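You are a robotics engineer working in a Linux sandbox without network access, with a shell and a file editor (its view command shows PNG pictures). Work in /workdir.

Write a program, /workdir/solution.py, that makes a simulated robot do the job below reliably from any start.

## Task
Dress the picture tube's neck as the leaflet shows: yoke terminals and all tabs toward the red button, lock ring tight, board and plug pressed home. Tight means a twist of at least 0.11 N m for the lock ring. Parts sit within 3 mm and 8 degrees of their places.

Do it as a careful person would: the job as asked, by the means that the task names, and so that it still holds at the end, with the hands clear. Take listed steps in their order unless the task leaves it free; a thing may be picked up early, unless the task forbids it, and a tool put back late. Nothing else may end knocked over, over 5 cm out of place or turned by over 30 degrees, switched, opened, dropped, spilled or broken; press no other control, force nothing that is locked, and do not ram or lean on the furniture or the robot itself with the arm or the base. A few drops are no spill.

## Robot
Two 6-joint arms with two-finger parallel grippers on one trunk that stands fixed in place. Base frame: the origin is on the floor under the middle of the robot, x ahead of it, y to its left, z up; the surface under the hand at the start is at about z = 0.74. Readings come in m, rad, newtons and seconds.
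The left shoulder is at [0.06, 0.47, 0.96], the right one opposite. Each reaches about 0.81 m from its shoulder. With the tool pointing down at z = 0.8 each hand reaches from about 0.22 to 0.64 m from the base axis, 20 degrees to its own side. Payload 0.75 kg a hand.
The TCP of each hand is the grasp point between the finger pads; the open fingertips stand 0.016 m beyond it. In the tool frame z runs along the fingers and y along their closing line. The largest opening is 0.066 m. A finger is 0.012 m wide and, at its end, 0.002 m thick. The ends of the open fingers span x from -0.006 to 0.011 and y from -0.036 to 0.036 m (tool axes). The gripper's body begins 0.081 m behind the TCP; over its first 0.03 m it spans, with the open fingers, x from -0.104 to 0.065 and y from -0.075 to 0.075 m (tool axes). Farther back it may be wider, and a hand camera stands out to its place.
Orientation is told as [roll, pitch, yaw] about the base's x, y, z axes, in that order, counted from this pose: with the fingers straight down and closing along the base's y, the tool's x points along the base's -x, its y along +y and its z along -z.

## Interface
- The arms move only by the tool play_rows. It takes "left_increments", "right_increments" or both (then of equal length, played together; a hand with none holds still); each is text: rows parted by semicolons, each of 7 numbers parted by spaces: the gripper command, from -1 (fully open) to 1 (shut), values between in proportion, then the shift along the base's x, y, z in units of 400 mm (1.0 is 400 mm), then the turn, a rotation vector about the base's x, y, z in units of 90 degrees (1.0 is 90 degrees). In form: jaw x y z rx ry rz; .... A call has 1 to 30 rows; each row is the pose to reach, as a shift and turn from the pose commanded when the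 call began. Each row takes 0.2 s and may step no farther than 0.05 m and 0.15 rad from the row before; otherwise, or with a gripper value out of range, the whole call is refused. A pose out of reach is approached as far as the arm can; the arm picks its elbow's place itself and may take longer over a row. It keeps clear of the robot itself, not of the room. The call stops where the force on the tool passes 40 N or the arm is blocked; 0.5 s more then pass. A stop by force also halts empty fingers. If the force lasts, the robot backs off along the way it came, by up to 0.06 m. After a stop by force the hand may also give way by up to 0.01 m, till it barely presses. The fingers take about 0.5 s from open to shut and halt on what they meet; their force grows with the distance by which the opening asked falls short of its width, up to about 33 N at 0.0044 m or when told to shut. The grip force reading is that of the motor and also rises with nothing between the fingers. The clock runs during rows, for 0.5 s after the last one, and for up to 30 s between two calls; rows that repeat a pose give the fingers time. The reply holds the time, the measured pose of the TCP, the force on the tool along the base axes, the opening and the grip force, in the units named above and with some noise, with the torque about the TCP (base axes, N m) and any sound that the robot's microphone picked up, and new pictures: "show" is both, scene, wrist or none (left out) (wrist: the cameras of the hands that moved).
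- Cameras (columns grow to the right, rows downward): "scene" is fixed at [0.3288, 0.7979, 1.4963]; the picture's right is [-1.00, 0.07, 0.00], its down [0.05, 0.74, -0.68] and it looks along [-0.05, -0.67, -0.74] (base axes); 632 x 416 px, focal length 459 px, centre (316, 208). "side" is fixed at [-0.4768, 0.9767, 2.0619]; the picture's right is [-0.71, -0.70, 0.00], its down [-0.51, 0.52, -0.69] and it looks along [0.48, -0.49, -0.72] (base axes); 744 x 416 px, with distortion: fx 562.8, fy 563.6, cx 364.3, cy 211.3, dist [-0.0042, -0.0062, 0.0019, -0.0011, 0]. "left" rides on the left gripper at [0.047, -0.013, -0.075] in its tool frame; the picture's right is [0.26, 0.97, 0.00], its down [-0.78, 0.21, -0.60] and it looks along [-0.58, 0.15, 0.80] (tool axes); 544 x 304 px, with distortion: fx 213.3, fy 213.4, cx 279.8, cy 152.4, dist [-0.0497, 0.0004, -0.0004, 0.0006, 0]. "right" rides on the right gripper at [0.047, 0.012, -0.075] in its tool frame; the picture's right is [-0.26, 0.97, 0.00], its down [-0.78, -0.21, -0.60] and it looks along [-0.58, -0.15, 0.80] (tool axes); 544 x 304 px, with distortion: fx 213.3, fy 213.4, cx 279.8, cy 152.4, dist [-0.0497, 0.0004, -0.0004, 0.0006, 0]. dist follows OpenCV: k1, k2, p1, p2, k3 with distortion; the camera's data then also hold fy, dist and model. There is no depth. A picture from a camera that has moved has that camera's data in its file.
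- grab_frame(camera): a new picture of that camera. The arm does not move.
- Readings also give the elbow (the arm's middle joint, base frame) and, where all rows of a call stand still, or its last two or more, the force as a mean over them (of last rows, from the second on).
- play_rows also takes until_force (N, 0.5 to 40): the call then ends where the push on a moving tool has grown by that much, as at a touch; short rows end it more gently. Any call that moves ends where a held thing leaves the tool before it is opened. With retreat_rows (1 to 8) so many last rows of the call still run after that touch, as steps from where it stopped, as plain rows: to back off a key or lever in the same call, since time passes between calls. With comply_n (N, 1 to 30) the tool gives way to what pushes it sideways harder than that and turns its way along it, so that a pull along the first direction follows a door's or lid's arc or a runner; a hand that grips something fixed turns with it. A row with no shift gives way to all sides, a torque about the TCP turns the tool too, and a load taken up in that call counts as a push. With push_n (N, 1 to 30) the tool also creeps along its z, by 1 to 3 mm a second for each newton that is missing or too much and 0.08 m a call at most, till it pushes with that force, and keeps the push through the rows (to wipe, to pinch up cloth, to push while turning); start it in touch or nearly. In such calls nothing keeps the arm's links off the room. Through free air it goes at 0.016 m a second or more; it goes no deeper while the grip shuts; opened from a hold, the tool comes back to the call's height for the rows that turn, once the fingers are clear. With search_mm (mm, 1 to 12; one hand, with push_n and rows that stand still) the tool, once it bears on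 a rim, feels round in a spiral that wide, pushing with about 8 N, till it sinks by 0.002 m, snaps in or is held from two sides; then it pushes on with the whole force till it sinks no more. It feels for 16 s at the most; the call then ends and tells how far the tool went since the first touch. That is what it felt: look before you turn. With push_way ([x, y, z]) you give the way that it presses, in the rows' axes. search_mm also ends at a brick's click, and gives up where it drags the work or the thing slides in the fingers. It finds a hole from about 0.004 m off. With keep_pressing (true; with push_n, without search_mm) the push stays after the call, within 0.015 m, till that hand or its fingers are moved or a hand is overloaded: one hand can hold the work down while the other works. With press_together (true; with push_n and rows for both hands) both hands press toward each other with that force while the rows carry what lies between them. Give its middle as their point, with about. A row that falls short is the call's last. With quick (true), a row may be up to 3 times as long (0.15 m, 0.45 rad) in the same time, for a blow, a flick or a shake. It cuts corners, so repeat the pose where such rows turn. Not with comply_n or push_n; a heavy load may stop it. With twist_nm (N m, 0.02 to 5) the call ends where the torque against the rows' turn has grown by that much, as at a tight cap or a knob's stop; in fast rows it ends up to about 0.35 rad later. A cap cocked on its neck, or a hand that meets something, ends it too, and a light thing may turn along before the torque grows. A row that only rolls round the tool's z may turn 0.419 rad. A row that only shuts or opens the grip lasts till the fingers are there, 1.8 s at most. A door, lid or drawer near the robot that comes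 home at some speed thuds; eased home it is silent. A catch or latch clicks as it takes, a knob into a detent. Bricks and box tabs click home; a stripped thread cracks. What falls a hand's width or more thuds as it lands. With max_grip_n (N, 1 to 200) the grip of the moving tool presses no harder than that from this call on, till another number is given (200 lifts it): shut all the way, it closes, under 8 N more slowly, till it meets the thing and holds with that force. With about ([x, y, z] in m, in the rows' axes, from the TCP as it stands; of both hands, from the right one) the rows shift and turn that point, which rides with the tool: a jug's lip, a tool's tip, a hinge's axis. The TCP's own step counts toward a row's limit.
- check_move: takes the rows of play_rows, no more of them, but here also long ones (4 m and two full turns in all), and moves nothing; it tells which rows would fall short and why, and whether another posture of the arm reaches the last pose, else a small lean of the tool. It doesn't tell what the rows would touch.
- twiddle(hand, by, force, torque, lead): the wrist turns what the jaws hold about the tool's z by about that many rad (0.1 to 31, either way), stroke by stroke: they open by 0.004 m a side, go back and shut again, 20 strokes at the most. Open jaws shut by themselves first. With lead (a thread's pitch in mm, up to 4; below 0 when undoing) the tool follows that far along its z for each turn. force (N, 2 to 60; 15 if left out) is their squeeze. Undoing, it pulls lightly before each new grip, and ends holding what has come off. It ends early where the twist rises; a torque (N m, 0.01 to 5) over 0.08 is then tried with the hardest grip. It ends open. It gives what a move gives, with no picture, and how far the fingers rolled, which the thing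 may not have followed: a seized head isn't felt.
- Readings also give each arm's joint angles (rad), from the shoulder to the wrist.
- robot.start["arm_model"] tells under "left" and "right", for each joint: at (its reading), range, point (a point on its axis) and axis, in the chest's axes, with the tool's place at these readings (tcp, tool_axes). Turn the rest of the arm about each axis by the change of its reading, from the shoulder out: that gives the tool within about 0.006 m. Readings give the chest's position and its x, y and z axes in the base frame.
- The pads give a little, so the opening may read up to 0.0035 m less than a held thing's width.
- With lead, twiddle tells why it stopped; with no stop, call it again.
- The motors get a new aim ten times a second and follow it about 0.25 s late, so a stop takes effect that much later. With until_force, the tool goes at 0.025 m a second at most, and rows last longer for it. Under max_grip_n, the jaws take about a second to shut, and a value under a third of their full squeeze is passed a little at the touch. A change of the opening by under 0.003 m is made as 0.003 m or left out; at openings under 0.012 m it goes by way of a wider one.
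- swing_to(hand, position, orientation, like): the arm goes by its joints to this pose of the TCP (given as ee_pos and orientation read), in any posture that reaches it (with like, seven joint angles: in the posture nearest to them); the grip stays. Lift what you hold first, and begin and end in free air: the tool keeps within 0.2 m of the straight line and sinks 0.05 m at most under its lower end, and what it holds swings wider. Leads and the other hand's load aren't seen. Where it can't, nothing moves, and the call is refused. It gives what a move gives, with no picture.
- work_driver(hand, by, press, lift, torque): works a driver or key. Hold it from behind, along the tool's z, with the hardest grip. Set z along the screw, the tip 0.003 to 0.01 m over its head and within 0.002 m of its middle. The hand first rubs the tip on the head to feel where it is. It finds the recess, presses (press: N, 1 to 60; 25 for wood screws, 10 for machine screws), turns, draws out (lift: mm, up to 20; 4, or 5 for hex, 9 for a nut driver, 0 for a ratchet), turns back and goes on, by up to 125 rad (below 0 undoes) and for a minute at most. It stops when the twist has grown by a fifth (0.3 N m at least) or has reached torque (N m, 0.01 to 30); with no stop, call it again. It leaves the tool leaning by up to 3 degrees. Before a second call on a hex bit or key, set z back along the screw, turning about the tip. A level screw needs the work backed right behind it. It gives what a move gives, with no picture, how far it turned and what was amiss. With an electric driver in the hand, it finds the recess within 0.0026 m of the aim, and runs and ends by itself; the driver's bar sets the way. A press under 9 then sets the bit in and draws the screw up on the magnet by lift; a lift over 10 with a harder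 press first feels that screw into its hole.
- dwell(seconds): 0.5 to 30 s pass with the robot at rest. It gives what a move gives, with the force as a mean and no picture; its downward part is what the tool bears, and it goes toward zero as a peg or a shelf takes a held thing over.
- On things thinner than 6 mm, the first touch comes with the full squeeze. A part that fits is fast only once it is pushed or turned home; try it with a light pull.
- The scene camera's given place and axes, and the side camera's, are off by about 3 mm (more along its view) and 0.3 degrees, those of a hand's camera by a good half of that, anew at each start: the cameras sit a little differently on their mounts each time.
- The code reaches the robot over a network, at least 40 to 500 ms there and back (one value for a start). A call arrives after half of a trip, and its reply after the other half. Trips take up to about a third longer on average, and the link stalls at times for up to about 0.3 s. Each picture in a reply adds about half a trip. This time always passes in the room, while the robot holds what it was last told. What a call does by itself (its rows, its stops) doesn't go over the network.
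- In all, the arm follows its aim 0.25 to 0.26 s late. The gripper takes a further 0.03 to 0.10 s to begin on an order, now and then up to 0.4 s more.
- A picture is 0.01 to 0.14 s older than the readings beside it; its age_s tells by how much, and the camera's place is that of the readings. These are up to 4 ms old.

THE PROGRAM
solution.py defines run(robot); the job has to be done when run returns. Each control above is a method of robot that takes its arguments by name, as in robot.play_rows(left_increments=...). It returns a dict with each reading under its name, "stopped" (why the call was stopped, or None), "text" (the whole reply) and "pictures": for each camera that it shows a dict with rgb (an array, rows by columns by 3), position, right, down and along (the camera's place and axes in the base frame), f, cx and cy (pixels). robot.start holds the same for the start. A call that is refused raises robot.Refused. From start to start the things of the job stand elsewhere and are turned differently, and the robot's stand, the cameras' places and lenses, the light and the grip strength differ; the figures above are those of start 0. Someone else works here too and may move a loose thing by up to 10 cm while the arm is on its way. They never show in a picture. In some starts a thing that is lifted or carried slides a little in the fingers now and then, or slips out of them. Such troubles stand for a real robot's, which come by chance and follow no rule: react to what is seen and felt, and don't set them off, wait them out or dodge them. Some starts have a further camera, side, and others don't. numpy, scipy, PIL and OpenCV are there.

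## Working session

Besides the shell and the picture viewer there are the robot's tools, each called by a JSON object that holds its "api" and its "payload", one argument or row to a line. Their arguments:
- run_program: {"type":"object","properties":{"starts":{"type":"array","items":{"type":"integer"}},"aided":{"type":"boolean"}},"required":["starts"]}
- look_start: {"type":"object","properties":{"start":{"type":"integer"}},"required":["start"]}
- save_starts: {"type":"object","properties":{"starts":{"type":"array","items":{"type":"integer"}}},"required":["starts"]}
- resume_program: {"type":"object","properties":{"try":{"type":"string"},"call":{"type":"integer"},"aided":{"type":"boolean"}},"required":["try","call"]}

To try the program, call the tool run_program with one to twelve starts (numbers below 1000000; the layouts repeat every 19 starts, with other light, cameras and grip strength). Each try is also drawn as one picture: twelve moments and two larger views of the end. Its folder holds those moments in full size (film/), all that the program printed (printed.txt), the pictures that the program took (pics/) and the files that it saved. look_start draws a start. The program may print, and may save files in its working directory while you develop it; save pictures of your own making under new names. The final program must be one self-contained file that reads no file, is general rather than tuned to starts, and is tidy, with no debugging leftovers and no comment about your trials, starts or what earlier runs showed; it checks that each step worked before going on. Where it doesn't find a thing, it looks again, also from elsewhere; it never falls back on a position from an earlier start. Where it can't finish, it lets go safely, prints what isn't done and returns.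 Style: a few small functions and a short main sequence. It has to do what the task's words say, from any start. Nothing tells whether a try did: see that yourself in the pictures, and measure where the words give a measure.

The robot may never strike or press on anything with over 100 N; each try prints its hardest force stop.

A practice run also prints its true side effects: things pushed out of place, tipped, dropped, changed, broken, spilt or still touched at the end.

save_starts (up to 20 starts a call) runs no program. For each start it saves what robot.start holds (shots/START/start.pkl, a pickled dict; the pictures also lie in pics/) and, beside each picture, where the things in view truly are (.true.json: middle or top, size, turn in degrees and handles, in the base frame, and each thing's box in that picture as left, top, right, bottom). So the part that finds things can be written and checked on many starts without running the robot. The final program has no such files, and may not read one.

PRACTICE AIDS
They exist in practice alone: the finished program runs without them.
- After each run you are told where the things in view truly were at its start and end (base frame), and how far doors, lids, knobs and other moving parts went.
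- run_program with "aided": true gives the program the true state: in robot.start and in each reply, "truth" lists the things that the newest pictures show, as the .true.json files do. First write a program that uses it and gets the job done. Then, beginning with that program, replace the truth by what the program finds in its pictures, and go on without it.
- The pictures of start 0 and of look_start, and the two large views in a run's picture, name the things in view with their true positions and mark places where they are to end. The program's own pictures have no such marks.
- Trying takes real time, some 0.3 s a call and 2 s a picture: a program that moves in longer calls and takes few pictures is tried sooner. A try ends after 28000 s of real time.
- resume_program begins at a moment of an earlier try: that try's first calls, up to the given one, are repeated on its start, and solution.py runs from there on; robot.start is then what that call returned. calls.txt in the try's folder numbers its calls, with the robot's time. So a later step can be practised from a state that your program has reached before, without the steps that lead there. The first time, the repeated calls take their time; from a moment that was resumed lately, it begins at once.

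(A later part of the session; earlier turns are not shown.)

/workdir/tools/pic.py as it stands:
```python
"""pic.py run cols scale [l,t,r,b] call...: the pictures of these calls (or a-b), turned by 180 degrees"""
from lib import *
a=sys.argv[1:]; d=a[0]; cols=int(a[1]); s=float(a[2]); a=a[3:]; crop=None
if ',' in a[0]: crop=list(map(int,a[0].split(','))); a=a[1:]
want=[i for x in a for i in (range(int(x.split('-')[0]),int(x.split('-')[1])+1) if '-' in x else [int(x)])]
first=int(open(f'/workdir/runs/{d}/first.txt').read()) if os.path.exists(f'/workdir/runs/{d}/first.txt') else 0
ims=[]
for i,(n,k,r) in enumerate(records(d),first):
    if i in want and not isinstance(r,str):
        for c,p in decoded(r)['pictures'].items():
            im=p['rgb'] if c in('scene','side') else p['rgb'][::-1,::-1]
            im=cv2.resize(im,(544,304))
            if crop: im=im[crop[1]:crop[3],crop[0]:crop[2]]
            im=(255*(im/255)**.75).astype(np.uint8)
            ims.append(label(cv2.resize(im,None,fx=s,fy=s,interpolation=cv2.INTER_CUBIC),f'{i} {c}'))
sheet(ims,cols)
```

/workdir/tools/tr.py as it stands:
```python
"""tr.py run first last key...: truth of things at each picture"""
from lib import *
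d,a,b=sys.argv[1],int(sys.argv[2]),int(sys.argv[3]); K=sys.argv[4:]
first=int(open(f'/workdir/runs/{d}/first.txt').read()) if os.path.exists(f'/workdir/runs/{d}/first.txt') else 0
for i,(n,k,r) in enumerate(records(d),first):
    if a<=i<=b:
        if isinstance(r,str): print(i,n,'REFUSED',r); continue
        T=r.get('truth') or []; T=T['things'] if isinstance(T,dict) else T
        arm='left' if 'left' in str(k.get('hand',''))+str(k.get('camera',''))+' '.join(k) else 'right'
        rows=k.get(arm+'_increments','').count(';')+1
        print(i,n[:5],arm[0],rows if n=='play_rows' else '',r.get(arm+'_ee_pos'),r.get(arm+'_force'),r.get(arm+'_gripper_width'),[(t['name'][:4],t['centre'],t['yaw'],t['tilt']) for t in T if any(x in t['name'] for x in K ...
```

{"api": "run_program", "payload": {
  "starts": [223,227,237,239,240,242,243,244,246,248,249,253],
  "aided": true
}}

```text
start 223: the program ran to its end; ended at 1667 s after 876 calls; force stops 0; side effects: none; picture: runs/064_start223/film.png
truly, at the start (base frame, m): rubber cushion middle [0.335, 0.31, 0.759], turned -90.0 degrees; deflection yoke middle [0.433, 0.378, 0.791], turned 81.0 degrees; magnet ring middle [0.415, -0.16, 0.758], turned -90.0 degrees; magnet ring middle [0.34, 0.39, 0.758], turned 90.0 degrees; spacer ring middle [0.42, 0.465, 0.757], turned -90.0 degrees; magnet ring middle [0.33, -0.085, 0.758], turned -90.0 degrees; magnet ring middle [0.33, 0.465, 0.758], turned -90.0 degrees; spacer ring middle [0.335, -0.01, 0.757], turned -90.0 degrees; magnet ring middle [0.34, -0.16, 0.758], turned 90.0 degrees; magnet ring middle [0.415, -0.085, 0.758], turned -90.0 degrees; lock ring middle [0.561, -0.096, 0.754], turned 6.0 degrees; neck board middle [0.464, 0.003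, 0.76], turned -169.0 degrees; spark gap plug middle [0.378, -0.221, 0.75], turned -138.0 degrees; picture tube middle [0.425, 0.15, 0.841], turned -90.0 degrees; tube job board middle [0.49, 0.15, 0.752], turned -90.0 degrees; tube leaflet middle [0.651, 0.15, 0.881], turned -90.0 degrees
truly, at the end (base frame, m): rubber cushion middle [0.425, 0.151, 0.821], turned 115.0 degrees; deflection yoke middle [0.422, 0.15, 0.867], turned -87.0 degrees; magnet ring middle [0.42, 0.15, 0.868], turned -89.0 degrees; magnet ring middle [0.42, 0.15, 0.864], turned -89.0 degrees; spacer ring middle [0.425, 0.15, 0.871], turned 91.0 degrees; magnet ring middle [0.42, 0.149, 0.879], turned -87.0 degrees; magnet ring middle [0.42, 0.149, 0.875], turned -87.0 degrees; magnet ring middle [0.419, 0.149, 0.89], turned -87.0 degrees; magnet ring middle [0.419, 0.149, 0.886], turned -87.0 degrees; lock ring middle [0.425, 0.15, 0.898], turned -5.0 degrees; neck board middle [0.425, 0.15, 0.935], turned -90.0 degrees; spark gap plug middle [0.425, 0.15, 0.951], turned 89.0 degrees; pocket torch middle [0.335, -0.535, 0.787], turned -86.0 degrees; valve carton middle [0.265, -0.535, 0.778], turned -86.0 degrees
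The neck is dressed.
end cpu 299 clock 1667 calls 876 wall 1877

start 227: the program ran to its end; ended at 1840 s after 936 calls; force stops 0; side effects: pt plug is still touched; picture: runs/064_start227/film.png
truly, at the start (base frame, m): rubber cushion middle [0.285, 0.16, 0.759], turned -90.0 degrees; deflection yoke middle [0.402, 0.201, 0.791], turned 54.0 degrees; magnet ring middle [0.365, -0.31, 0.758], turned -90.0 degrees; magnet ring middle [0.29, 0.24, 0.758], turned 90.0 degrees; spacer ring middle [0.37, 0.315, 0.757], turned -90.0 degrees; magnet ring middle [0.28, -0.235, 0.758], turned -90.0 degrees; magnet ring middle [0.28, 0.315, 0.758], turned -90.0 degrees; spacer ring middle [0.285, -0.16, 0.757], turned -90.0 degrees; magnet ring middle [0.29, -0.31, 0.758], turned 90.0 degrees; magnet ring middle [0.365, -0.235, 0.758], turned -90.0 degrees; lock ring middle [0.393, -0.163, 0.754], turned 165.0 degrees; neck board middle [0.455, -0.18, 0.76], turned -90.0 degrees; spark gap plug middle [0.268, -0.285, 0.758], turned -156.0 degrees; picture tube middle [0.375, 0.0, 0.841], turned -90.0 degrees; tube job board middle [0.44, 0.0, 0.752], turned -90.0 degrees; tube leaflet middle [0.601, 0.0, 0.881], turned -90.0 degrees
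truly, at the end (base frame, m): rubber cushion middle [0.374, 0.001, 0.821], turned 104.0 degrees; deflection yoke middle [0.373, 0.0, 0.867], turned -88.0 degrees; magnet ring middle [0.37, 0.001, 0.864], turned -91.0 degrees; magnet ring middle [0.371, 0.001, 0.868], turned -91.0 degrees; spacer ring middle [0.376, 0.001, 0.882], turned 131.0 degrees; magnet ring middle [0.37, 0.001, 0.879], turned -90.0 degrees; magnet ring middle [0.371, 0.001, 0.875], turned -92.0 degrees; spacer ring middle [0.376, 0.001, 0.871], turned 89.0 degrees; magnet ring middle [0.37, 0.001, 0.89], turned -90.0 degrees; magnet ring middle [0.37, 0.001, 0.886], turned -90.0 degrees; lock ring middle [0.375, 0.0, 0.898], turned -31.0 degrees; neck board middle [0.375, 0.0, 0.935], turned -90.0 degrees; spark gap plug middle [0.181, -0.052, 0.759], turned -16.0 degrees; pocket torch middle [0.285, -0.685, 0.787], turned -86.0 degrees; valve carton middle [0.215, -0.685, 0.778], turned -86.0 degrees
Setback: the right arm was stopped: stopped (right hand): the held thing left the tool; the commanded pose is now the measured one.
Stopped: the plug is nowhere to be seen. Not done: plug.
end cpu 322 clock 1840 calls 936 wall 2092

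start 237: the program ran to its end; ended at 1609 s after 799 calls; force stops 0; side effects: none; picture: runs/064_start237/film.png
truly, at the start (base frame, m): rubber cushion middle [0.285, 0.16, 0.759], turned -90.0 degrees; deflection yoke middle [0.369, 0.166, 0.791], turned 81.0 degrees; magnet ring middle [0.365, -0.31, 0.758], turned -90.0 degrees; magnet ring middle [0.29, 0.24, 0.758], turned 90.0 degrees; spacer ring middle [0.37, 0.315, 0.757], turned -90.0 degrees; magnet ring middle [0.28, -0.235, 0.758], turned -90.0 degrees; magnet ring middle [0.28, 0.315, 0.758], turned -90.0 degrees; spacer ring middle [0.285, -0.16, 0.757], turned -90.0 degrees; magnet ring middle [0.29, -0.31, 0.758], turned 90.0 degrees; magnet ring middle [0.365, -0.235, 0.758], turned -90.0 degrees; lock ring middle [0.257, -0.051, 0.754], turned -167.0 degrees; neck board middle [0.454, -0.212, 0.76], turned 73.0 degrees; spark gap plug middle [0.331, -0.366, 0.751], turned 0.0 degrees; picture tube middle [0.375, 0.0, 0.841], turned -90.0 degrees; tube job board middle [0.44, 0.0, 0.752], turned -90.0 degrees; tube leaflet middle [0.601, 0.0, 0.881], turned -90.0 degrees
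truly, at the end (base frame, m): rubber cushion middle [0.375, 0.001, 0.821], turned -151.0 degrees; deflection yoke middle [0.372, 0.0, 0.867], turned -87.0 degrees; magnet ring middle [0.37, -0.001, 0.864], turned -87.0 degrees; magnet ring middle [0.37, 0.001, 0.868], turned -91.0 degrees; spacer ring middle [0.375, 0.0, 0.871], turned -177.0 degrees; magnet ring middle [0.37, 0.001, 0.875], turned -88.0 degrees; magnet ring middle [0.369, 0.001, 0.879], turned -88.0 degrees; spacer ring middle [0.375, 0.0, 0.882], turned -87.0 degrees; magnet ring middle [0.37, 0.001, 0.886], turned -88.0 degrees; magnet ring middle [0.37, 0.001, 0.89], turned -88.0 degrees; lock ring middle [0.375, 0.0, 0.898], turned 54.0 degrees; neck board middle [0.375, 0.0, 0.935], turned -91.0 degrees; spark gap plug middle [0.375, 0.0, 0.951], turned 89.0 degrees; pocket torch middle [0.285, -0.685, 0.787], turned -86.0 degrees; valve carton middle [0.215, -0.685, 0.778], turned -86.0 degrees
The neck is dressed.
end cpu 235 clock 738 calls 799 wall 1657

start 239: the program ran to its end; ended at 1896 s after 938 calls; force stops 0; side effects: none; picture: runs/064_start239/film.png
truly, at the start (base frame, m): rubber cushion middle [0.235, 0.21, 0.759], turned -90.0 degrees; deflection yoke middle [0.337, 0.293, 0.791], turned -121.0 degrees; magnet ring middle [0.315, -0.26, 0.758], turned -90.0 degrees; magnet ring middle [0.24, 0.29, 0.758], turned 90.0 degrees; spacer ring middle [0.32, 0.365, 0.757], turned -90.0 degrees; magnet ring middle [0.23, -0.185, 0.758], turned -90.0 degrees; magnet ring middle [0.23, 0.365, 0.758], turned -90.0 degrees; spacer ring middle [0.235, -0.11, 0.757], turned -90.0 degrees; magnet ring middle [0.24, -0.26, 0.758], turned 90.0 degrees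; magnet ring middle [0.315, -0.185, 0.758], turned -90.0 degrees; lock ring middle [0.311, -0.086, 0.754], turned 165.0 degrees; neck board middle [0.405, -0.13, 0.76], turned -90.0 degrees; spark gap plug middle [0.28, -0.29, 0.754], turned 40.0 degrees; picture tube middle [0.325, 0.05, 0.841], turned -90.0 degrees; tube job board middle [0.39, 0.05, 0.752], turned -90.0 degrees; tube leaflet middle [0.551, 0.05, 0.881], turned -90.0 degrees
truly, at the end (base frame, m): rubber cushion middle [0.324, 0.049, 0.821], turned 21.0 degrees; deflection yoke middle [0.322, 0.05, 0.867], turned -87.0 degrees; magnet ring middle [0.32, 0.049, 0.868], turned -87.0 degrees; magnet ring middle [0.319, 0.05, 0.864], turned -87.0 degrees; spacer ring middle [0.325, 0.05, 0.871], turned 93.0 degrees; magnet ring middle [0.319, 0.05, 0.879], turned -89.0 degrees; magnet ring middle [0.319, 0.049, 0.875], turned -87.0 degrees; spacer ring middle [0.324, 0.049, 0.882], turned 140.0 degrees; magnet ring middle [0.32, 0.05, 0.89], turned -88.0 degrees; magnet ring middle [0.32, 0.049, 0.886], turned -88.0 degrees; lock ring middle [0.324, 0.05, 0.898], turned 55.0 degrees; neck board middle [0.325, 0.05, 0.935], turned -90.0 degrees; spark gap plug middle [0.325, 0.05, 0.951], turned 90.0 degrees; pocket torch middle [0.235, -0.635, 0.787], turned -86.0 degrees; valve carton middle [0.165, -0.635, 0.778], turned -86.0 degrees; screen cloth middle [0.443, -0.736, 0.76], its own corners [[0.327, -0.691, 0.741], [0.374, -0.81, 0.741], [0.508, -0.753, 0.741], [0.454, -0.635, 0.741]], 20% lying open
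Setback: the cushion is not seen to sit right.
The neck is dressed.
end cpu 317 clock 1705 calls 938 wall 1970

start 240: the program ran to its end; ended at 1688 s after 862 calls; force stops 0; side effects: none; picture: runs/064_start240/film.png
truly, at the start (base frame, m): rubber cushion middle [0.285, 0.06, 0.759], turned -90.0 degrees; deflection yoke middle [0.424, 0.104, 0.791], turned -83.0 degrees; magnet ring middle [0.365, -0.41, 0.758], turned -90.0 degrees; magnet ring middle [0.29, 0.14, 0.758], turned 90.0 degrees; spacer ring middle [0.37, 0.215, 0.757], turned -90.0 degrees; magnet ring middle [0.28, -0.335, 0.758], turned -90.0 degrees; magnet ring middle [0.28, 0.215, 0.758], turned -90.0 degrees; spacer ring middle [0.285, -0.26, 0.757], turned -90.0 degrees; magnet ring middle [0.29, -0.41, 0.758], turned 90.0 degrees; magnet ring middle [0.365, -0.335, 0.758], turned -90.0 degrees; lock ring middle [0.346, -0.238, 0.754], turned 103.0 degrees; neck board middle [0.432, -0.3, 0.76], turned 95.0 degrees; spark gap plug middle [0.25, -0.363, 0.754], turned -85.0 degrees; picture tube middle [0.375, -0.1, 0.841], turned -90.0 degrees; tube job board middle [0.44, -0.1, 0.752], turned -90.0 degrees; tube leaflet middle [0.601, -0.1, 0.881], turned -90.0 degrees
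truly, at the end (base frame, m): rubber cushion middle [0.375, -0.101, 0.821], turned -44.0 degrees; deflection yoke middle [0.372, -0.101, 0.867], turned -87.0 degrees; magnet ring middle [0.369, -0.101, 0.864], turned -87.0 degrees; magnet ring middle [0.369, -0.101, 0.868], turned -90.0 degrees; spacer ring middle [0.375, -0.1, 0.882], turned -179.0 degrees; magnet ring middle [0.369, -0.1, 0.875], turned -88.0 degrees; magnet ring middle [0.369, -0.101, 0.879], turned -88.0 degrees; spacer ring middle [0.374, -0.101, 0.871], turned 91.0 degrees; magnet ring middle [0.369, -0.1, 0.886], turned -91.0 degrees; magnet ring middle [0.369, -0.1, 0.89], turned -92.0 degrees; lock ring middle [0.374, -0.101, 0.898], turned -92.0 degrees; neck board middle [0.375, -0.1, 0.935], turned -89.0 degrees; spark gap plug middle [0.375, -0.101, 0.952], turned 91.0 degrees; pocket torch middle [0.285, -0.785, 0.787], turned -86.0 degrees; valve carton middle [0.215, -0.785, 0.778], turned -86.0 degrees
Setback: the plug does not go on.
The neck is dressed.
end cpu 329 clock 1688 calls 862 wall 2024

start 242: the program ran to its end; ended at 1624 s after 853 calls; force stops 0; side effects: none; picture: runs/064_start242/film.png
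truly, at the start (base frame, m): rubber cushion middle [0.335, 0.31, 0.759], turned -90.0 degrees; deflection yoke middle [0.433, 0.378, 0.791], turned 81.0 degrees; magnet ring middle [0.415, -0.16, 0.758], turned -90.0 degrees; magnet ring middle [0.34, 0.39, 0.758], turned 90.0 degrees; spacer ring middle [0.42, 0.465, 0.757], turned -90.0 degrees; magnet ring middle [0.33, -0.085, 0.758], turned -90.0 degrees; magnet ring middle [0.33, 0.465, 0.758], turned -90.0 degrees; spacer ring middle [0.335, -0.01, 0.757], turned -90.0 degrees; magnet ring middle [0.34, -0.16, 0.758], turned 90.0 degrees; magnet ring middle [0.415, -0.085, 0.758], turned -90.0 degrees; lock ring middle [0.561, -0.096, 0.754], turned 6.0 degrees; neck board middle [0.464, 0.003, 0.76], turned -169.0 degrees; spark gap plug middle [0.378, -0.221, 0.75], turned -138.0 degrees; picture tube middle [0.425, 0.15, 0.841], turned -90.0 degrees; tube job board middle [0.49, 0.15, 0.752], turned -90.0 degrees; tube leaflet middle [0.651, 0.15, 0.881], turned -90.0 degrees
truly, at the end (base frame, m): rubber cushion middle [0.425, 0.15, 0.821], turned 120.0 degrees; deflection yoke middle [0.422, 0.15, 0.867], turned -88.0 degrees; magnet ring middle [0.42, 0.15, 0.868], turned -86.0 degrees; magnet ring middle [0.419, 0.149, 0.864], turned -88.0 degrees; spacer ring middle [0.425, 0.15, 0.882], turned 92.0 degrees; magnet ring middle [0.419, 0.15, 0.875], turned -87.0 degrees; spacer ring middle [0.425, 0.15, 0.871], turned 110.0 degrees; magnet ring middle [0.419, 0.149, 0.89], turned -89.0 degrees; magnet ring middle [0.419, 0.149, 0.886], turned -89.0 degrees; lock ring middle [0.425, 0.15, 0.898], turned -28.0 degrees; neck board middle [0.425, 0.15, 0.935], turned -91.0 degrees; spark gap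 plug middle [0.425, 0.15, 0.951], turned 89.0 degrees; pocket torch middle [0.335, -0.535, 0.787], turned -86.0 degrees; valve carton middle [0.265, -0.535, 0.778], turned -86.0 degrees
The neck is dressed.
end cpu 314 clock 1624 calls 853 wall 1830

start 243: the program ran to its end; ended at 1782 s after 823 calls; force stops 0; side effects: none; picture: runs/064_start243/film.png
truly, at the start (base frame, m): rubber cushion middle [0.335, 0.26, 0.759], turned -90.0 degrees; deflection yoke middle [0.495, 0.428, 0.791], turned 145.0 degrees; magnet ring middle [0.415, -0.21, 0.758], turned -90.0 degrees; magnet ring middle [0.34, 0.34, 0.758], turned 90.0 degrees; spacer ring middle [0.42, 0.415, 0.757], turned -90.0 degrees; magnet ring middle [0.33, -0.135, 0.758], turned -90.0 degrees; magnet ring middle [0.33, 0.415, 0.758], turned -90.0 degrees; spacer ring middle [0.335, -0.06, 0.757], turned -90.0 degrees; magnet ring middle [0.34, -0.21, 0.758], turned 90.0 degrees; magnet ring middle [0.415, -0.135, 0.758], turned -90.0 degrees; lock ring middle [0.42, -0.06, 0.754], turned -90.0 degrees; neck board middle [0.505, -0.08, 0.76], turned -90.0 degrees; spark gap plug middle [0.498, -0.247, 0.754], turned -120.0 degrees; picture tube middle [0.425, 0.1, 0.841], turned -90.0 degrees; tube job board middle [0.49, 0.1, 0.752], turned -90.0 degrees; tube leaflet middle [0.651, 0.1, 0.881], turned -90.0 degrees
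truly, at the end (base frame, m): rubber cushion middle [0.426, 0.099, 0.821], turned -13.0 degrees; deflection yoke middle [0.423, 0.1, 0.867], turned -90.0 degrees; magnet ring middle [0.421, 0.1, 0.868], turned -88.0 degrees; magnet ring middle [0.42, 0.1, 0.864], turned -87.0 degrees; spacer ring middle [0.426, 0.1, 0.871], turned 92.0 degrees; magnet ring middle [0.421, 0.1, 0.879], turned -90.0 degrees; magnet ring middle [0.421, 0.1, 0.875], turned -88.0 degrees; spacer ring middle [0.425, 0.1, 0.882], turned 107.0 degrees; magnet ring middle [0.42, 0.1, 0.886], turned -89.0 degrees; magnet ring middle [0.421, 0.1, 0.89], turned -91.0 degrees; lock ring middle [0.425, 0.1, 0.898], turned -174.0 degrees; neck board middle [0.425, 0.1, 0.935], turned -88.0 degrees; spark gap plug middle [0.425, 0.1, 0.952], turned 92.0 degrees; pocket torch middle [0.335, -0.585, 0.787], turned -86.0 degrees; valve carton middle [0.265, -0.585, 0.778], turned -86.0 degrees
The neck is dressed.
end cpu 192 clock 1524 calls 823 wall 1767

start 244: the program ran to its end; ended at 1465 s after 786 calls; force stops 0; side effects: none; picture: runs/064_start244/film.png
truly, at the start (base frame, m): rubber cushion middle [0.285, 0.16, 0.759], turned -90.0 degrees; deflection yoke middle [0.442, 0.26, 0.791], turned -11.0 degrees; magnet ring middle [0.365, -0.31, 0.758], turned -90.0 degrees; magnet ring middle [0.29, 0.24, 0.758], turned 90.0 degrees; spacer ring middle [0.37, 0.315, 0.757], turned -90.0 degrees; magnet ring middle [0.28, -0.235, 0.758], turned -90.0 degrees; magnet ring middle [0.28, 0.315, 0.758], turned -90.0 degrees; spacer ring middle [0.285, -0.16, 0.757], turned -90.0 degrees; magnet ring middle [0.29, -0.31, 0.758], turned 90.0 degrees; magnet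 ring middle [0.365, -0.235, 0.758], turned -90.0 degrees; lock ring middle [0.37, -0.16, 0.754], turned -90.0 degrees; neck board middle [0.459, -0.202, 0.76], turned 158.0 degrees; spark gap plug middle [0.34, -0.38, 0.746], turned -165.0 degrees; picture tube middle [0.375, 0.0, 0.841], turned -90.0 degrees; tube job board middle [0.44, 0.0, 0.752], turned -90.0 degrees; tube leaflet middle [0.601, 0.0, 0.881], turned -90.0 degrees
truly, at the end (base frame, m): rubber cushion middle [0.375, 0.001, 0.821], turned 90.0 degrees; deflection yoke middle [0.372, 0.0, 0.867], turned -90.0 degrees; magnet ring middle [0.37, 0.0, 0.864], turned -90.0 degrees; magnet ring middle [0.37, 0.0, 0.868], turned -90.0 degrees; spacer ring middle [0.374, 0.0, 0.871], turned -163.0 degrees; magnet ring middle [0.369, -0.001, 0.875], turned -89.0 degrees; magnet ring middle [0.369, -0.001, 0.879], turned -89.0 degrees; spacer ring middle [0.374, -0.001, 0.882], turned 89.0 degrees; magnet ring middle [0.369, -0.001, 0.89], turned -90.0 degrees; magnet ring middle [0.368, 0.0, 0.886], turned -90.0 degrees; lock ring middle [0.374, 0.0, 0.898], turned -7.0 degrees; neck board middle [0.375, 0.0, 0.935], turned -90.0 degrees; spark gap plug middle [0.375, 0.0, 0.951], turned 90.0 degrees; pocket torch middle [0.285, -0.685, 0.787], turned -86.0 degrees; valve carton middle [0.215, -0.685, 0.778], turned -86.0 degrees
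The neck is dressed.
end cpu 180 clock 694 calls 786 wall 1521

start 246: the program ran to its end; ended at 1604 s after 841 calls; force stops 0; side effects: none; picture: runs/064_start246/film.png
truly, at the start (base frame, m): rubber cushion middle [0.285, 0.16, 0.759], turned -90.0 degrees; deflection yoke middle [0.402, 0.201, 0.791], turned 54.0 degrees; magnet ring middle [0.365, -0.31, 0.758], turned -90.0 degrees; magnet ring middle [0.29, 0.24, 0.758], turned 90.0 degrees; spacer ring middle [0.37, 0.315, 0.757], turned -90.0 degrees; magnet ring middle [0.28, -0.235, 0.758], turned -90.0 degrees; magnet ring middle [0.28, 0.315, 0.758], turned -90.0 degrees; spacer ring middle [0.285, -0.16, 0.757], turned -90.0 degrees; magnet ring middle [0.29, -0.31, 0.758], turned 90.0 degrees; magnet ring middle [0.365, -0.235, 0.758], turned -90.0 degrees; lock ring middle [0.393, -0.163, 0.754], turned 165.0 degrees; neck board middle [0.455, -0.18, 0.76], turned -90.0 degrees; spark gap plug middle [0.268, -0.285, 0.758], turned -156.0 degrees; picture tube middle [0.375, 0.0, 0.841], turned -90.0 degrees; tube job board middle [0.44, 0.0, 0.752], turned -90.0 degrees; tube leaflet middle [0.601, 0.0, 0.881], turned -90.0 degrees
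truly, at the end (base frame, m): rubber cushion middle [0.375, -0.001, 0.821], turned 103.0 degrees; deflection yoke middle [0.372, 0.0, 0.867], turned -90.0 degrees; magnet ring middle [0.369, 0.0, 0.864], turned -90.0 degrees; magnet ring middle [0.369, 0.0, 0.868], turned -91.0 degrees; spacer ring middle [0.374, -0.001, 0.882], turned -166.0 degrees; magnet ring middle [0.369, 0.0, 0.879], turned -92.0 degrees; magnet ring middle [0.369, 0.0, 0.875], turned -91.0 degrees; magnet ring middle [0.369, 0.001, 0.89], turned -94.0 degrees; magnet ring middle [0.369, 0.001, 0.886], turned -94.0 degrees; lock ring middle [0.374, 0.0, 0.898], turned -165.0 degrees; neck board middle [0.375, 0.0, 0.935], turned -90.0 degrees; spark gap plug middle [0.375, 0.0, 0.952], turned 90.0 degrees; pocket torch middle [0.285, -0.685, 0.787], turned -86.0 degrees; valve carton middle [0.215, -0.685, 0.778], turned -86.0 degrees
Setback: the blue ring cannot be set down as it is held.
The neck is dressed.
end cpu 305 clock 756 calls 841 wall 1837

start 248: the program ran to its end; ended at 1713 s after 756 calls; force stops 0; side effects: none; picture: runs/064_start248/film.png
truly, at the start (base frame, m): rubber cushion middle [0.335, 0.26, 0.759], turned -90.0 degrees; deflection yoke middle [0.478, 0.297, 0.791], turned -19.0 degrees; magnet ring middle [0.415, -0.21, 0.758], turned -90.0 degrees; magnet ring middle [0.34, 0.34, 0.758], turned 90.0 degrees; spacer ring middle [0.42, 0.415, 0.757], turned -90.0 degrees; magnet ring middle [0.33, -0.135, 0.758], turned -90.0 degrees; magnet ring middle [0.33, 0.415, 0.758], turned -90.0 degrees; spacer ring middle [0.335, -0.06, 0.757], turned -90.0 degrees; magnet ring middle [0.34, -0.21, 0.758], turned 90.0 degrees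; magnet ring middle [0.415, -0.135, 0.758], turned -90.0 degrees; lock ring middle [0.42, -0.06, 0.754], turned -90.0 degrees; neck board middle [0.492, -0.087, 0.76], turned -45.0 degrees; spark gap plug middle [0.456, -0.162, 0.754], turned 141.0 degrees; picture tube middle [0.425, 0.1, 0.841], turned -90.0 degrees; tube job board middle [0.49, 0.1, 0.752], turned -90.0 degrees; tube leaflet middle [0.651, 0.1, 0.881], turned -90.0 degrees
truly, at the end (base frame, m): rubber cushion middle [0.425, 0.101, 0.821], turned 125.0 degrees; deflection yoke middle [0.423, 0.1, 0.867], turned -90.0 degrees; magnet ring middle [0.42, 0.101, 0.868], turned -90.0 degrees; magnet ring middle [0.42, 0.1, 0.864], turned -90.0 degrees; spacer ring middle [0.426, 0.101, 0.871], turned 90.0 degrees; magnet ring middle [0.42, 0.101, 0.879], turned -89.0 degrees; magnet ring middle [0.42, 0.101, 0.875], turned -89.0 degrees; spacer ring middle [0.426, 0.1, 0.882], turned 132.0 degrees; magnet ring middle [0.421, 0.101, 0.886], turned -90.0 degrees; magnet ring middle [0.42, 0.1, 0.89], turned -90.0 degrees; lock ring middle [0.426, 0.1, 0.898], turned 171.0 degrees; neck board middle [0.425, 0.1, 0.935], turned -90.0 degrees; spark gap plug middle [0.425, 0.1, 0.951], turned 90.0 degrees; pocket torch middle [0.335, -0.585, 0.787], turned -86.0 degrees; valve carton middle [0.265, -0.585, 0.778], turned -86.0 degrees
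The neck is dressed.
end cpu 240 clock 1615 calls 756 wall 1726

start 249: the program ran to its end; ended at 2170 s after 1081 calls; force stops 1, the hardest at 40 N; side effects: none; picture: runs/064_start249/film.png
truly, at the start (base frame, m): rubber cushion middle [0.285, 0.26, 0.759], turned -90.0 degrees; deflection yoke middle [0.466, 0.405, 0.791], turned -177.0 degrees; magnet ring middle [0.365, -0.21, 0.758], turned -90.0 degrees; magnet ring middle [0.29, 0.34, 0.758], turned 90.0 degrees; spacer ring middle [0.37, 0.415, 0.757], turned -90.0 degrees; magnet ring middle [0.28, -0.135, 0.758], turned -90.0 degrees; magnet ring middle [0.28, 0.415, 0.758], turned -90.0 degrees; spacer ring middle [0.285, -0.06, 0.757], turned -90.0 degrees; magnet ring middle [0.29, -0.21, 0.758], turned 90.0 degrees; magnet ring middle [0.365, -0.135, 0.758], turned -90.0 degrees; lock ring middle [0.419, -0.043, 0.754], turned -99.0 degrees; neck board middle [0.431, -0.109, 0.76], turned -86.0 degrees; spark gap plug middle [0.293, -0.273, 0.746], turned 99.0 degrees; picture tube middle [0.375, 0.1, 0.841], turned -90.0 degrees; tube job board middle [0.44, 0.1, 0.752], turned -90.0 degrees; tube leaflet middle [0.601, 0.1, 0.881], turned -90.0 degrees
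truly, at the end (base frame, m): rubber cushion middle [0.373, 0.1, 0.821], turned 80.0 degrees; deflection yoke middle [0.372, 0.101, 0.867], turned -87.0 degrees; magnet ring middle [0.369, 0.101, 0.868], turned -88.0 degrees; magnet ring middle [0.369, 0.1, 0.864], turned -87.0 degrees; spacer ring middle [0.374, 0.1, 0.882], turned 88.0 degrees; magnet ring middle [0.369, 0.102, 0.879], turned -91.0 degrees; magnet ring middle [0.369, 0.101, 0.875], turned -88.0 degrees; spacer ring middle [0.374, 0.101, 0.871], turned 92.0 degrees; magnet ring middle [0.368, 0.101, 0.89], turned -94.0 degrees; magnet ring middle [0.368, 0.101, 0.886], turned -93.0 degrees; lock ring middle [0.374, 0.101, 0.898], turned 65.0 degrees; neck board middle [0.375, 0.1, 0.935], turned -90.0 degrees; spark gap plug middle [0.375, 0.1, 0.952], turned 90.0 degrees; pocket torch middle [0.285, -0.585, 0.787], turned -86.0 degrees; valve carton middle [0.215, -0.585, 0.778], turned -86.0 degrees; screen cloth middle [0.493, -0.686, 0.76], its own corners [[0.377, -0.641, 0.741], [0.424, -0.76, 0.741], [0.558, -0.703, 0.741], [0.504, -0.585, 0.741]], 20% lying open
Setback: the fingers did not close on the plug.
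Setback: the plug is not where it was.
The neck is dressed.
end cpu 315 clock 2078 calls 1081 wall 2046

start 253: the program ran to its end; ended at 1191 s after 559 calls; force stops 1, the hardest at 44 N; side effects: none; picture: runs/064_start253/film.png
truly, at the start (base frame, m): rubber cushion middle [0.285, 0.16, 0.759], turned -90.0 degrees; deflection yoke middle [0.446, 0.374, 0.789], turned 120.0 degrees; magnet ring middle [0.365, -0.31, 0.758], turned -90.0 degrees; magnet ring middle [0.29, 0.24, 0.758], turned 90.0 degrees; spacer ring middle [0.37, 0.315, 0.757], turned -90.0 degrees; magnet ring middle [0.28, -0.235, 0.758], turned -90.0 degrees; magnet ring middle [0.28, 0.315, 0.758], turned -90.0 degrees; spacer ring middle [0.285, -0.16, 0.757], turned -90.0 degrees; magnet ring middle [0.29, -0.31, 0.758], turned 90.0 degrees; magnet ring middle [0.365, -0.235, 0.758], turned -90.0 degrees; lock ring middle [0.253, -0.019, 0.754], turned -53.0 degrees; neck board middle [0.458, -0.21, 0.76], turned 41.0 degrees; spark gap plug middle [0.423, -0.344, 0.754], turned -179.0 degrees; picture tube middle [0.375, 0.0, 0.841], turned -90.0 degrees; tube job board middle [0.44, 0.0, 0.752], turned -90.0 degrees; tube leaflet middle [0.601, 0.0, 0.881], turned -90.0 degrees
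truly, at the end (base frame, m): rubber cushion middle [0.374, 0.0, 0.821], turned 60.0 degrees; deflection yoke middle [0.306, 0.201, 0.791], turned 119.0 degrees; magnet ring middle [0.309, 0.203, 0.792], turned 119.0 degrees; magnet ring middle [0.309, 0.203, 0.788], turned 119.0 degrees; spacer ring middle [0.37, 0.315, 0.757], turned -90.0 degrees; magnet ring middle [0.309, 0.203, 0.799], turned 119.0 degrees; magnet ring middle [0.305, 0.205, 0.803], turned 172.0 degrees; spacer ring middle [0.305, 0.2, 0.795], turned -61.0 degrees; magnet ring middle [0.29, -0.31, 0.758], turned 90.0 degrees; magnet ring middle [0.365, -0.235, 0.758], turned -90.0 degrees; lock ring middle [0.253, -0.019, 0.754], turned -53.0 degrees; neck board middle [0.458, -0.21, 0.76], turned 41.0 degrees; spark gap plug middle [0.468, -0.306, 0.754], turned -170.0 degrees; pocket torch middle [0.285, -0.685, 0.787], turned -86.0 degrees; valve carton middle [0.215, -0.685, 0.778], turned -86.0 degrees
Setback: the blue ring is not seen in the fingers.
Stopped: the blue ring is nowhere to be seen. Not done: blue ring, spacer, yellow ring, yellow ring, lock ring, board, plug.
end cpu 311 clock 1151 calls 559 wall 1385
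```

```bash
cd /workdir; tail -42 runs/064_start253/log.txt | cut -c1-220 | sed 's/np.float64//g'; echo; awk '/checkpoint .* plug/{f=1} f' runs/064_start227/log.txt | cut -c1-200 | sed 's/np.float64//g'
```

```text
   grip [0.71 0.76] 2 0.76 [-0. -0.  0.  0. -0. -0.] 0.0395
   miss [ 0.34 -0.06  0.93 -0.24 -0.2  -0.09] shift [ 0.17 -0.12  0.34]
   miss [ 0.53 -1.07  0.51 -0.23  0.06 -0.  ] shift [ 0.29 -0.18  0.07]
   miss [ 0.78  0.17  0.55 -0.01 -0.05 -0.08] shift [ 0.56  0.01 -0.23]
   entered [-0.36 -0.   -6.99 -0.64  1.94  1.23] share 0.82 tipped 2.4 [1.1, 1.7, -0.4]
   down [-1.49 -1.2   2.62 -0.29  0.14  0.25] 4.6 [4.1, 7.2, 0.5]
   seated [ 0.07  0.04 -1.53] tilt 1.5 spin 0.0 [0.83]
== checkpoint 254 blue ring cpu 130
blue ring right cost 0.17 lean 8 True [ 0.9   0.33  2.29 -0.28  0.41  1.16] cpu 131 564.9
   mark [-0.25 -0.08  0.21 -0.27  0.01  0.06] True 0.92
   mark [-0.29 -0.2   0.05 -0.01 -0.04  0.05] True 0.84
   width 0.0433 0.045 33.2 [-0.55  0.53 -0.34 -0.03 -0.23 -0.38]
   grip [0.91] 1 0.91 [ 0.36  0.47 -1.11  1.74  0.71 -0.08] 0.0433
   turned plug 0.47 179.99999999994273
   grip [0.88 0.88] 2 0.88 [-0. -0.  0.  0.  0.  0.] 0.0433
   miss [ 0.02 -0.22  0.26 -0.26 -0.08 -0.1 ] shift [-0.05  0.09  0.19]
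   miss [ 0.29  0.97  0.17  0.04 -0.03 -0.23] shift [0.07 0.1  0.3 ]
   miss [ 0.15  0.36  0.83 -0.11  0.13 -0.17] shift [0.46 0.23 0.26]
   entered [-0.75 -0.2  -8.57  0.42  0.53  0.13] share 0.89 tipped 0.9 [-1.7, -2.9, -2.0]
   down [-0.33 -0.79  2.78 -0.13  0.07 -0.08] 6.7 [-0.2, 0.4, -1.0]
   seated [ 0.48 -0.19  0.17] tilt 0.8 spin 1.5 [0.97 0.95]
== checkpoint 291 blue ring cpu 138
blue ring left cost 0.23 lean 8 True [ 0.69  0.23  2.48 -0.32  0.33  0.91] cpu 138 436.8
   mark [-0.08 -0.19 -0.04 -0.34  0.05  0.03] True 0.88
   mark [-0.15 -0.27  0.04 -0.03 -0.03  0.11] True 0.85
   width 0.0433 0.045 32.7 [ 0.11  0.57 -0.02 -0.19  0.05 -0.07]
   grip [0.88] 1 0.88 [ 0.15 -0.1  -0.74 -0.93  0.83  0.3 ] 0.0433
   grip [0.85 0.87] 2 0.87 [ 0.  0. -0. -0. -0. -0.] 0.0433
   miss [ 1.17 -0.73  0.51 -0.32 -0.11  0.2 ] shift [ 0.2  -0.35 -0.11]
   miss [-0.74 -0.01 -0.24  0.15  0.09  0.25] shift [ 0.11 -0.33  0.22]
  [315] STOP play_rows stopped in row 23 (left hand): the held thing left the tool; the commanded pose is now the measured one
   entered [ 0.53  0.29 -8.19 -0.03 -0.25 -0.06] share 0.0 tipped 0.0 [-2.9, 4.7, -1.4]
   grip [0.09 0.   0.1  0.12 0.13 0.42] 36 0.42 [  3.39  -0.45   9.87   2.29 -26.03  -0.37] 0.0289
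  [323] STOP play_rows stopped in row 7 (left hand): the force on the tool passed its limit at 44 N (the readings are from after the stop); the commanded pose is now the measured one
   lost blue ring 0.0
   examined blue ring [281.81 238.81 756.  ] slant 0 []
Setback: the blue ring is not seen in the fingers.
   turned plug 0.54 179.9999999999427
   turned plug 0.58 179.9999999999427
   turned plug 0.61 179.99999999994276
Stopped: the blue ring is nowhere to be seen. Not done: blue ring, spacer, yellow ring, yellow ring, lock ring, board, plug.
end cpu 311 clock 1151 calls 559 wall 1385

== checkpoint 737 plug cpu 186
   examined plug [ 263.62 -296.9   754.64] slant 91 [(0.8), (0.83), (0.86)]
   direct inf ferry 4.61042635363936 48 232.591311703
plug right cost 4.61 lean 90 False [ 0.74  0.21  2.47 -0.08  0.37  2.06] cpu 233 1456.4
   mark [ 0.2  -0.01 -0.14  0.01 -0.21 -0.16] True 0.84
   mark [-0.55 -0.26 -0.07 -0.2   0.9   5.13] True 0.82
   width 0.0188 0.02 33.0 [ 0.23 -0.54 -0.07  0.05  0.16 -0.3 ]
   grip [0.77] 1 0.77 [ 0.    0.03  1.18 -0.06  0.28 -0.82] 0.0188
  [761] STOP swing_to stopped (right hand): the held thing left the tool; the commanded pose is now the measured one
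  [761] text: heard: thud
Setback: the right arm was stopped: stopped (right hand): the held thing left the tool; the commanded pose is now the measured one.
Stopped: the plug is nowhere to be seen. Not done: plug.
end cpu 322 clock 1840 calls 936 wall 2092
```

```bash
cd /workdir/tools; python3 tr.py 064_start253 311 332 defl magnet | sed "s/('magn', \[[^]]*, 0.758\][^)]*),* *//g" | cut -c1-330; python3 pic.py 064_start253 3 1.0 313 316 318 322 325 326; python3 tr.py 064_start227 754 768 plug | cut -c1-200
```

```text
311 play_ l 4 [0.3772, -0.0017, 0.9254] [-2.8, 5.1, -1.5] 0.0433 [('defl', [0.373, 0.0, 0.867], -90.0, 0), ('magn', [0.371, 0.0, 0.868], -89.0, 0), ('magn', [0.371, -0.001, 0.864], -90.0, 0), ('magn', [0.37, -0.001, 0.875], -88.0, 0), ('magn', [0.37, 0.001, 0.911], -90.0, 1), ]  
312 play_ l 4 [0.3778, -0.0032, 0.9258] [5.6, -9.3, 0.5] 0.0433 [('defl', [0.373, 0.0, 0.867], -90.0, 0), ('magn', [0.371, 0.0, 0.868], -89.0, 0), ('magn', [0.371, -0.001, 0.864], -90.0, 0), ('magn', [0.37, -0.001, 0.875], -88.0, 0), ('magn', [0.371, 0.0, 0.912], -90.0, 2), ]  
313 grab_ l  None None None [('defl', [0.373, 0.0, 0.867], -90.0, 0), ('magn', [0.371, 0.0, 0.868], -89.0, 0), ('magn', [0.371, -0.001, 0.864], -90.0, 0), ('magn', [0.37, -0.001, 0.875], -88.0, 0), ('magn', [0.371, 0.0, 0.912], -90.0, 2), ]  
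314 play_ l 27 [0.3763, -0.0022, 0.9202] [-3.4, 6.7, -3.4] 0.0433 [('defl', [0.373, 0.0, 0.867], -90.0, 0), ('magn', [0.371, 0.0, 0.868], -90.0, 0), ('magn', [0.371, 0.0, 0.864], -90.0, 0), ('magn', [0.37, -0.001, 0.875], -89.0, 0), ('magn', [0.37, 0.001, 0.906], -90.0, 1), ]  
315 play_ l 27 [0.3767, -0.0036, 0.9158] [-2.9, 4.7, -1.4] 0.0289 [('defl', [0.373, -0.001, 0.867], -90.0, 0), ('magn', [0.371, 0.0, 0.868], -89.0, 0), ('magn', [0.371, -0.001, 0.864], -90.0, 0), ('magn', [0.37, -0.001, 0.875], -89.0, 0), ('magn', [0.37, 0.0, 0.879], -89.0, 0), ] stopped in row 23 (left hand): the held thing lef
316 grab_ l  None None None [('defl', [0.373, -0.001, 0.867], -90.0, 0), ('magn', [0.371, 0.0, 0.868], -89.0, 0), ('magn', [0.371, -0.001, 0.864], -90.0, 0), ('magn', [0.37, -0.001, 0.875], -89.0, 0), ('magn', [0.37, 0.0, 0.879], -89.0, 0), ]  
317 play_ l 16 [0.3761, -0.0034, 0.9472] [3.2, -7.7, 0.0] 0.0289 [('defl', [0.372, -0.001, 0.898], -90.0, 0), ('magn', [0.37, 0.0, 0.899], -89.0, 0), ('magn', [0.371, -0.001, 0.895], -89.0, 0), ('magn', [0.37, -0.001, 0.906], -89.0, 0), ('magn', [0.37, 0.0, 0.91], -88.0, 0), ]  
318 grab_ l  None None None [('defl', [0.372, -0.001, 0.898], -90.0, 0), ('magn', [0.37, 0.0, 0.899], -89.0, 0), ('magn', [0.371, -0.001, 0.895], -89.0, 0), ('magn', [0.37, -0.001, 0.906], -89.0, 0), ('magn', [0.37, 0.0, 0.91], -88.0, 0), ]  
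319 swing l  [0.3658, 0.0168, 1.1126] [-0.9, 1.9, -7.0] 0.0289 [('defl', [0.367, 0.007, 1.065], -91.0, 15), ('magn', [0.365, 0.008, 1.065], -91.0, 15), ('magn', [0.366, 0.007, 1.062], -91.0, 15), ('magn', [0.363, 0.009, 1.072], -90.0, 15), ('magn', [0.363, 0.011, 1.076], -90.0, 15), ]  
320 swing l  [0.3009, 0.2114, 0.8338] [9.7, -15.1, 22.2] 0.0293 [('defl', [0.305, 0.207, 0.795], 121.0, 10), ('magn', [0.307, 0.209, 0.796], 121.0, 10), ('magn', [0.307, 0.208, 0.792], 121.0, 10), ('magn', [0.307, 0.211, 0.802], 122.0, 10), ('magn', [0.307, 0.212, 0.806], 122.0, 10), ]  
321 swing l  [0.3012, 0.2126, 0.833] [7.3, -11.4, 25.8] 0.0293 [('defl', [0.304, 0.208, 0.795], 121.0, 11), ('magn', [0.307, 0.21, 0.796], 121.0, 11), ('magn', [0.307, 0.209, 0.792], 121.0, 11), ('magn', [0.307, 0.212, 0.803], 121.0, 11), ('magn', [0.307, 0.213, 0.806], 121.0, 11), ]  
322 grab_ l  None None None [('defl', [0.304, 0.209, 0.795], 120.0, 11), ('magn', [0.306, 0.21, 0.796], 120.0, 11), ('magn', [0.306, 0.209, 0.792], 120.0, 11), ('magn', [0.306, 0.212, 0.803], 121.0, 11), ('magn', [0.306, 0.213, 0.806], 121.0, 11), ]  
323 play_ l 10 [0.3029, 0.2078, 0.8223] [0.3, 0.4, 3.2] 0.0289 [('defl', [0.304, 0.206, 0.794], 121.0, 7), ('magn', [0.306, 0.207, 0.795], 121.0, 7), ('magn', [0.306, 0.208, 0.791], 121.0, 7), ('magn', [0.306, 0.209, 0.801], 121.0, 8), ('magn', [0.307, 0.209, 0.805], 121.0, 8), ] stopped in row 7 (left hand): the force on the to
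324 play_ l 2 [0.3029, 0.2078, 0.8223] [-0.2, 1.3, 1.8] 0.0289 [('defl', [0.304, 0.206, 0.794], 121.0, 7), ('magn', [0.306, 0.208, 0.795], 121.0, 7), ('magn', [0.306, 0.208, 0.791], 121.0, 7), ('magn', [0.306, 0.209, 0.801], 121.0, 8), ('magn', [0.307, 0.21, 0.805], 121.0, 8), ]  
325 play_ l 3 [0.3034, 0.2062, 0.8233] [-1.6, 0.1, 0.8] 0.0388 [('defl', [0.304, 0.201, 0.791], 121.0, 1), ('magn', [0.306, 0.202, 0.792], 121.0, 1), ('magn', [0.307, 0.203, 0.788], 121.0, 1), ('magn', [0.306, 0.202, 0.799], 121.0, 1), ('magn', [0.307, 0.202, 0.803], 120.0, 1), ]  
326 play_ l 11 [0.3039, 0.2139, 0.8653] [-0.3, -0.3, -1.9] 0.0388 [('defl', [0.305, 0.201, 0.791], 121.0, 0), ('magn', [0.307, 0.202, 0.792], 121.0, 0), ('magn', [0.306, 0.203, 0.788], 121.0, 0), ('magn', [0.307, 0.202, 0.799], 122.0, 0), ('magn', [0.307, 0.202, 0.803], 122.0, 0), ]  
327 swing l  [0.2978, 0.2332, 0.8182] [0.6, -1.5, 2.8] 0.0388 [('defl', [0.305, 0.201, 0.791], 121.0, 0), ('magn', [0.307, 0.202, 0.792], 121.0, 0), ('magn', [0.306, 0.203, 0.788], 121.0, 0), ('magn', [0.307, 0.202, 0.799], 122.0, 0), ('magn', [0.307, 0.202, 0.803], 122.0, 0), ]  
328 grab_ l  None None None [('defl', [0.305, 0.201, 0.791], 121.0, 0), ('magn', [0.307, 0.202, 0.792], 121.0, 0), ('magn', [0.306, 0.203, 0.788], 121.0, 0), ('magn', [0.307, 0.202, 0.799], 122.0, 0), ('magn', [0.307, 0.202, 0.803], 122.0, 0), ]  
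329 swing l  [0.2831, 0.2433, 0.8187] [2.7, -3.0, -3.3] 0.0388 [('defl', [0.305, 0.201, 0.791], 121.0, 0), ('magn', [0.307, 0.202, 0.792], 121.0, 0), ('magn', [0.307, 0.203, 0.788], 121.0, 0), ('magn', [0.307, 0.202, 0.799], 122.0, 0), ('magn', [0.307, 0.202, 0.803], 122.0, 0), ]  
330 grab_ l  None None None [('defl', [0.305, 0.201, 0.791], 121.0, 0), ('magn', [0.307, 0.202, 0.792], 121.0, 0), ('magn', [0.307, 0.203, 0.788], 121.0, 0), ('magn', [0.307, 0.202, 0.799], 122.0, 0), ('magn', [0.307, 0.202, 0.803], 122.0, 0), ]  
331 swing l  [0.281, 0.2256, 0.817] [-6.8, 4.9, 1.6] 0.0388 [('defl', [0.307, 0.201, 0.792], 119.0, 2), ('magn', [0.309, 0.203, 0.793], 119.0, 2), ('magn', [0.309, 0.203, 0.789], 119.0, 2), ('magn', [0.31, 0.203, 0.799], 119.0, 2), ('magn', [0.306, 0.206, 0.804], 172.0, 2), ]  
332 grab_ l  None None None [('defl', [0.307, 0.201, 0.792], 119.0, 2), ('magn', [0.309, 0.203, 0.793], 119.0, 2), ('magn', [0.309, 0.203, 0.789], 119.0, 2), ('magn', [0.31, 0.203, 0.799], 119.0, 2), ('magn', [0.306, 0.206, 0.804], 172.0, 2), ]  
754 play_ r 4 [0.2649, -0.2896, 0.7933] [1.9, 1.0, -1.1] 0.0338 [('spar', [0.269, -0.289, 0.754], -157.0, 90)]  
755 grab_ r  None None None [('spar', [0.269, -0.289, 0.754], -157.0, 90)]  
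756 play_ r 6 [0.268, -0.2882, 0.7733] [1.1, 0.5, -1.5] 0.0338 [('spar', [0.269, -0.289, 0.754], -157.0, 90)]  
757 play_ r 3 [0.2679, -0.2878, 0.7733] [0.4, 1.6, 1.1] 0.0188 [('spar', [0.269, -0.288, 0.754], -157.0, 90)]  
758 play_ r 11 [0.2676, -0.2865, 0.8175] [5.0, 3.9, -2.7] 0.0188 [('spar', [0.269, -0.287, 0.798], -157.0, 90)]  
759 grab_ r  None None None [('spar', [0.269, -0.287, 0.798], -157.0, 90)]  
760 swing r  [0.2, -0.0227, 0.9882] [-2.7, -8.7, -1.5] 0.0188 [('spar', [0.204, -0.021, 0.967], 90.0, 88)]  
761 swing r  [0.2004, -0.0221, 0.9883] [0.8, 2.6, 1.2] 0.0 [('spar', [0.181, -0.054, 0.76], -34.0, 60)] stopped (right hand): the held thing left the tool; the commanded pose is now the measured one t
762 play_ r 3 [0.2003, -0.0223, 0.9882] [0.6, 2.4, 0.8] 0.0659 [('spar', [0.181, -0.054, 0.76], -34.0, 60)]  
763 swing r  [0.1413, 0.0102, 0.9521] [0.4, 1.2, 3.1] 0.0659 [('spar', [0.181, -0.054, 0.76], -34.0, 60)]  
764 swing r  [0.1418, 0.005, 0.8836] [-0.2, -1.4, 2.3] 0.0659 [('spar', [0.181, -0.054, 0.76], -34.0, 60)]  
765 grab_ r  None None None [('spar', [0.181, -0.054, 0.76], -34.0, 60)]  
766 swing r  [0.1446, -0.0678, 0.8806] [-1.1, 7.1, -1.9] 0.0659 [('spar', [0.181, -0.054, 0.76], -34.0, 60)]  
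767 grab_ r  None None None [('spar', [0.181, -0.054, 0.76], -34.0, 60)]  
768 swing r  [0.1485, 0.075, 0.8832] [0.4, -14.3, 0.7] 0.0659 [('spar', [0.181, -0.054, 0.76], -34.0, 60)]  
```

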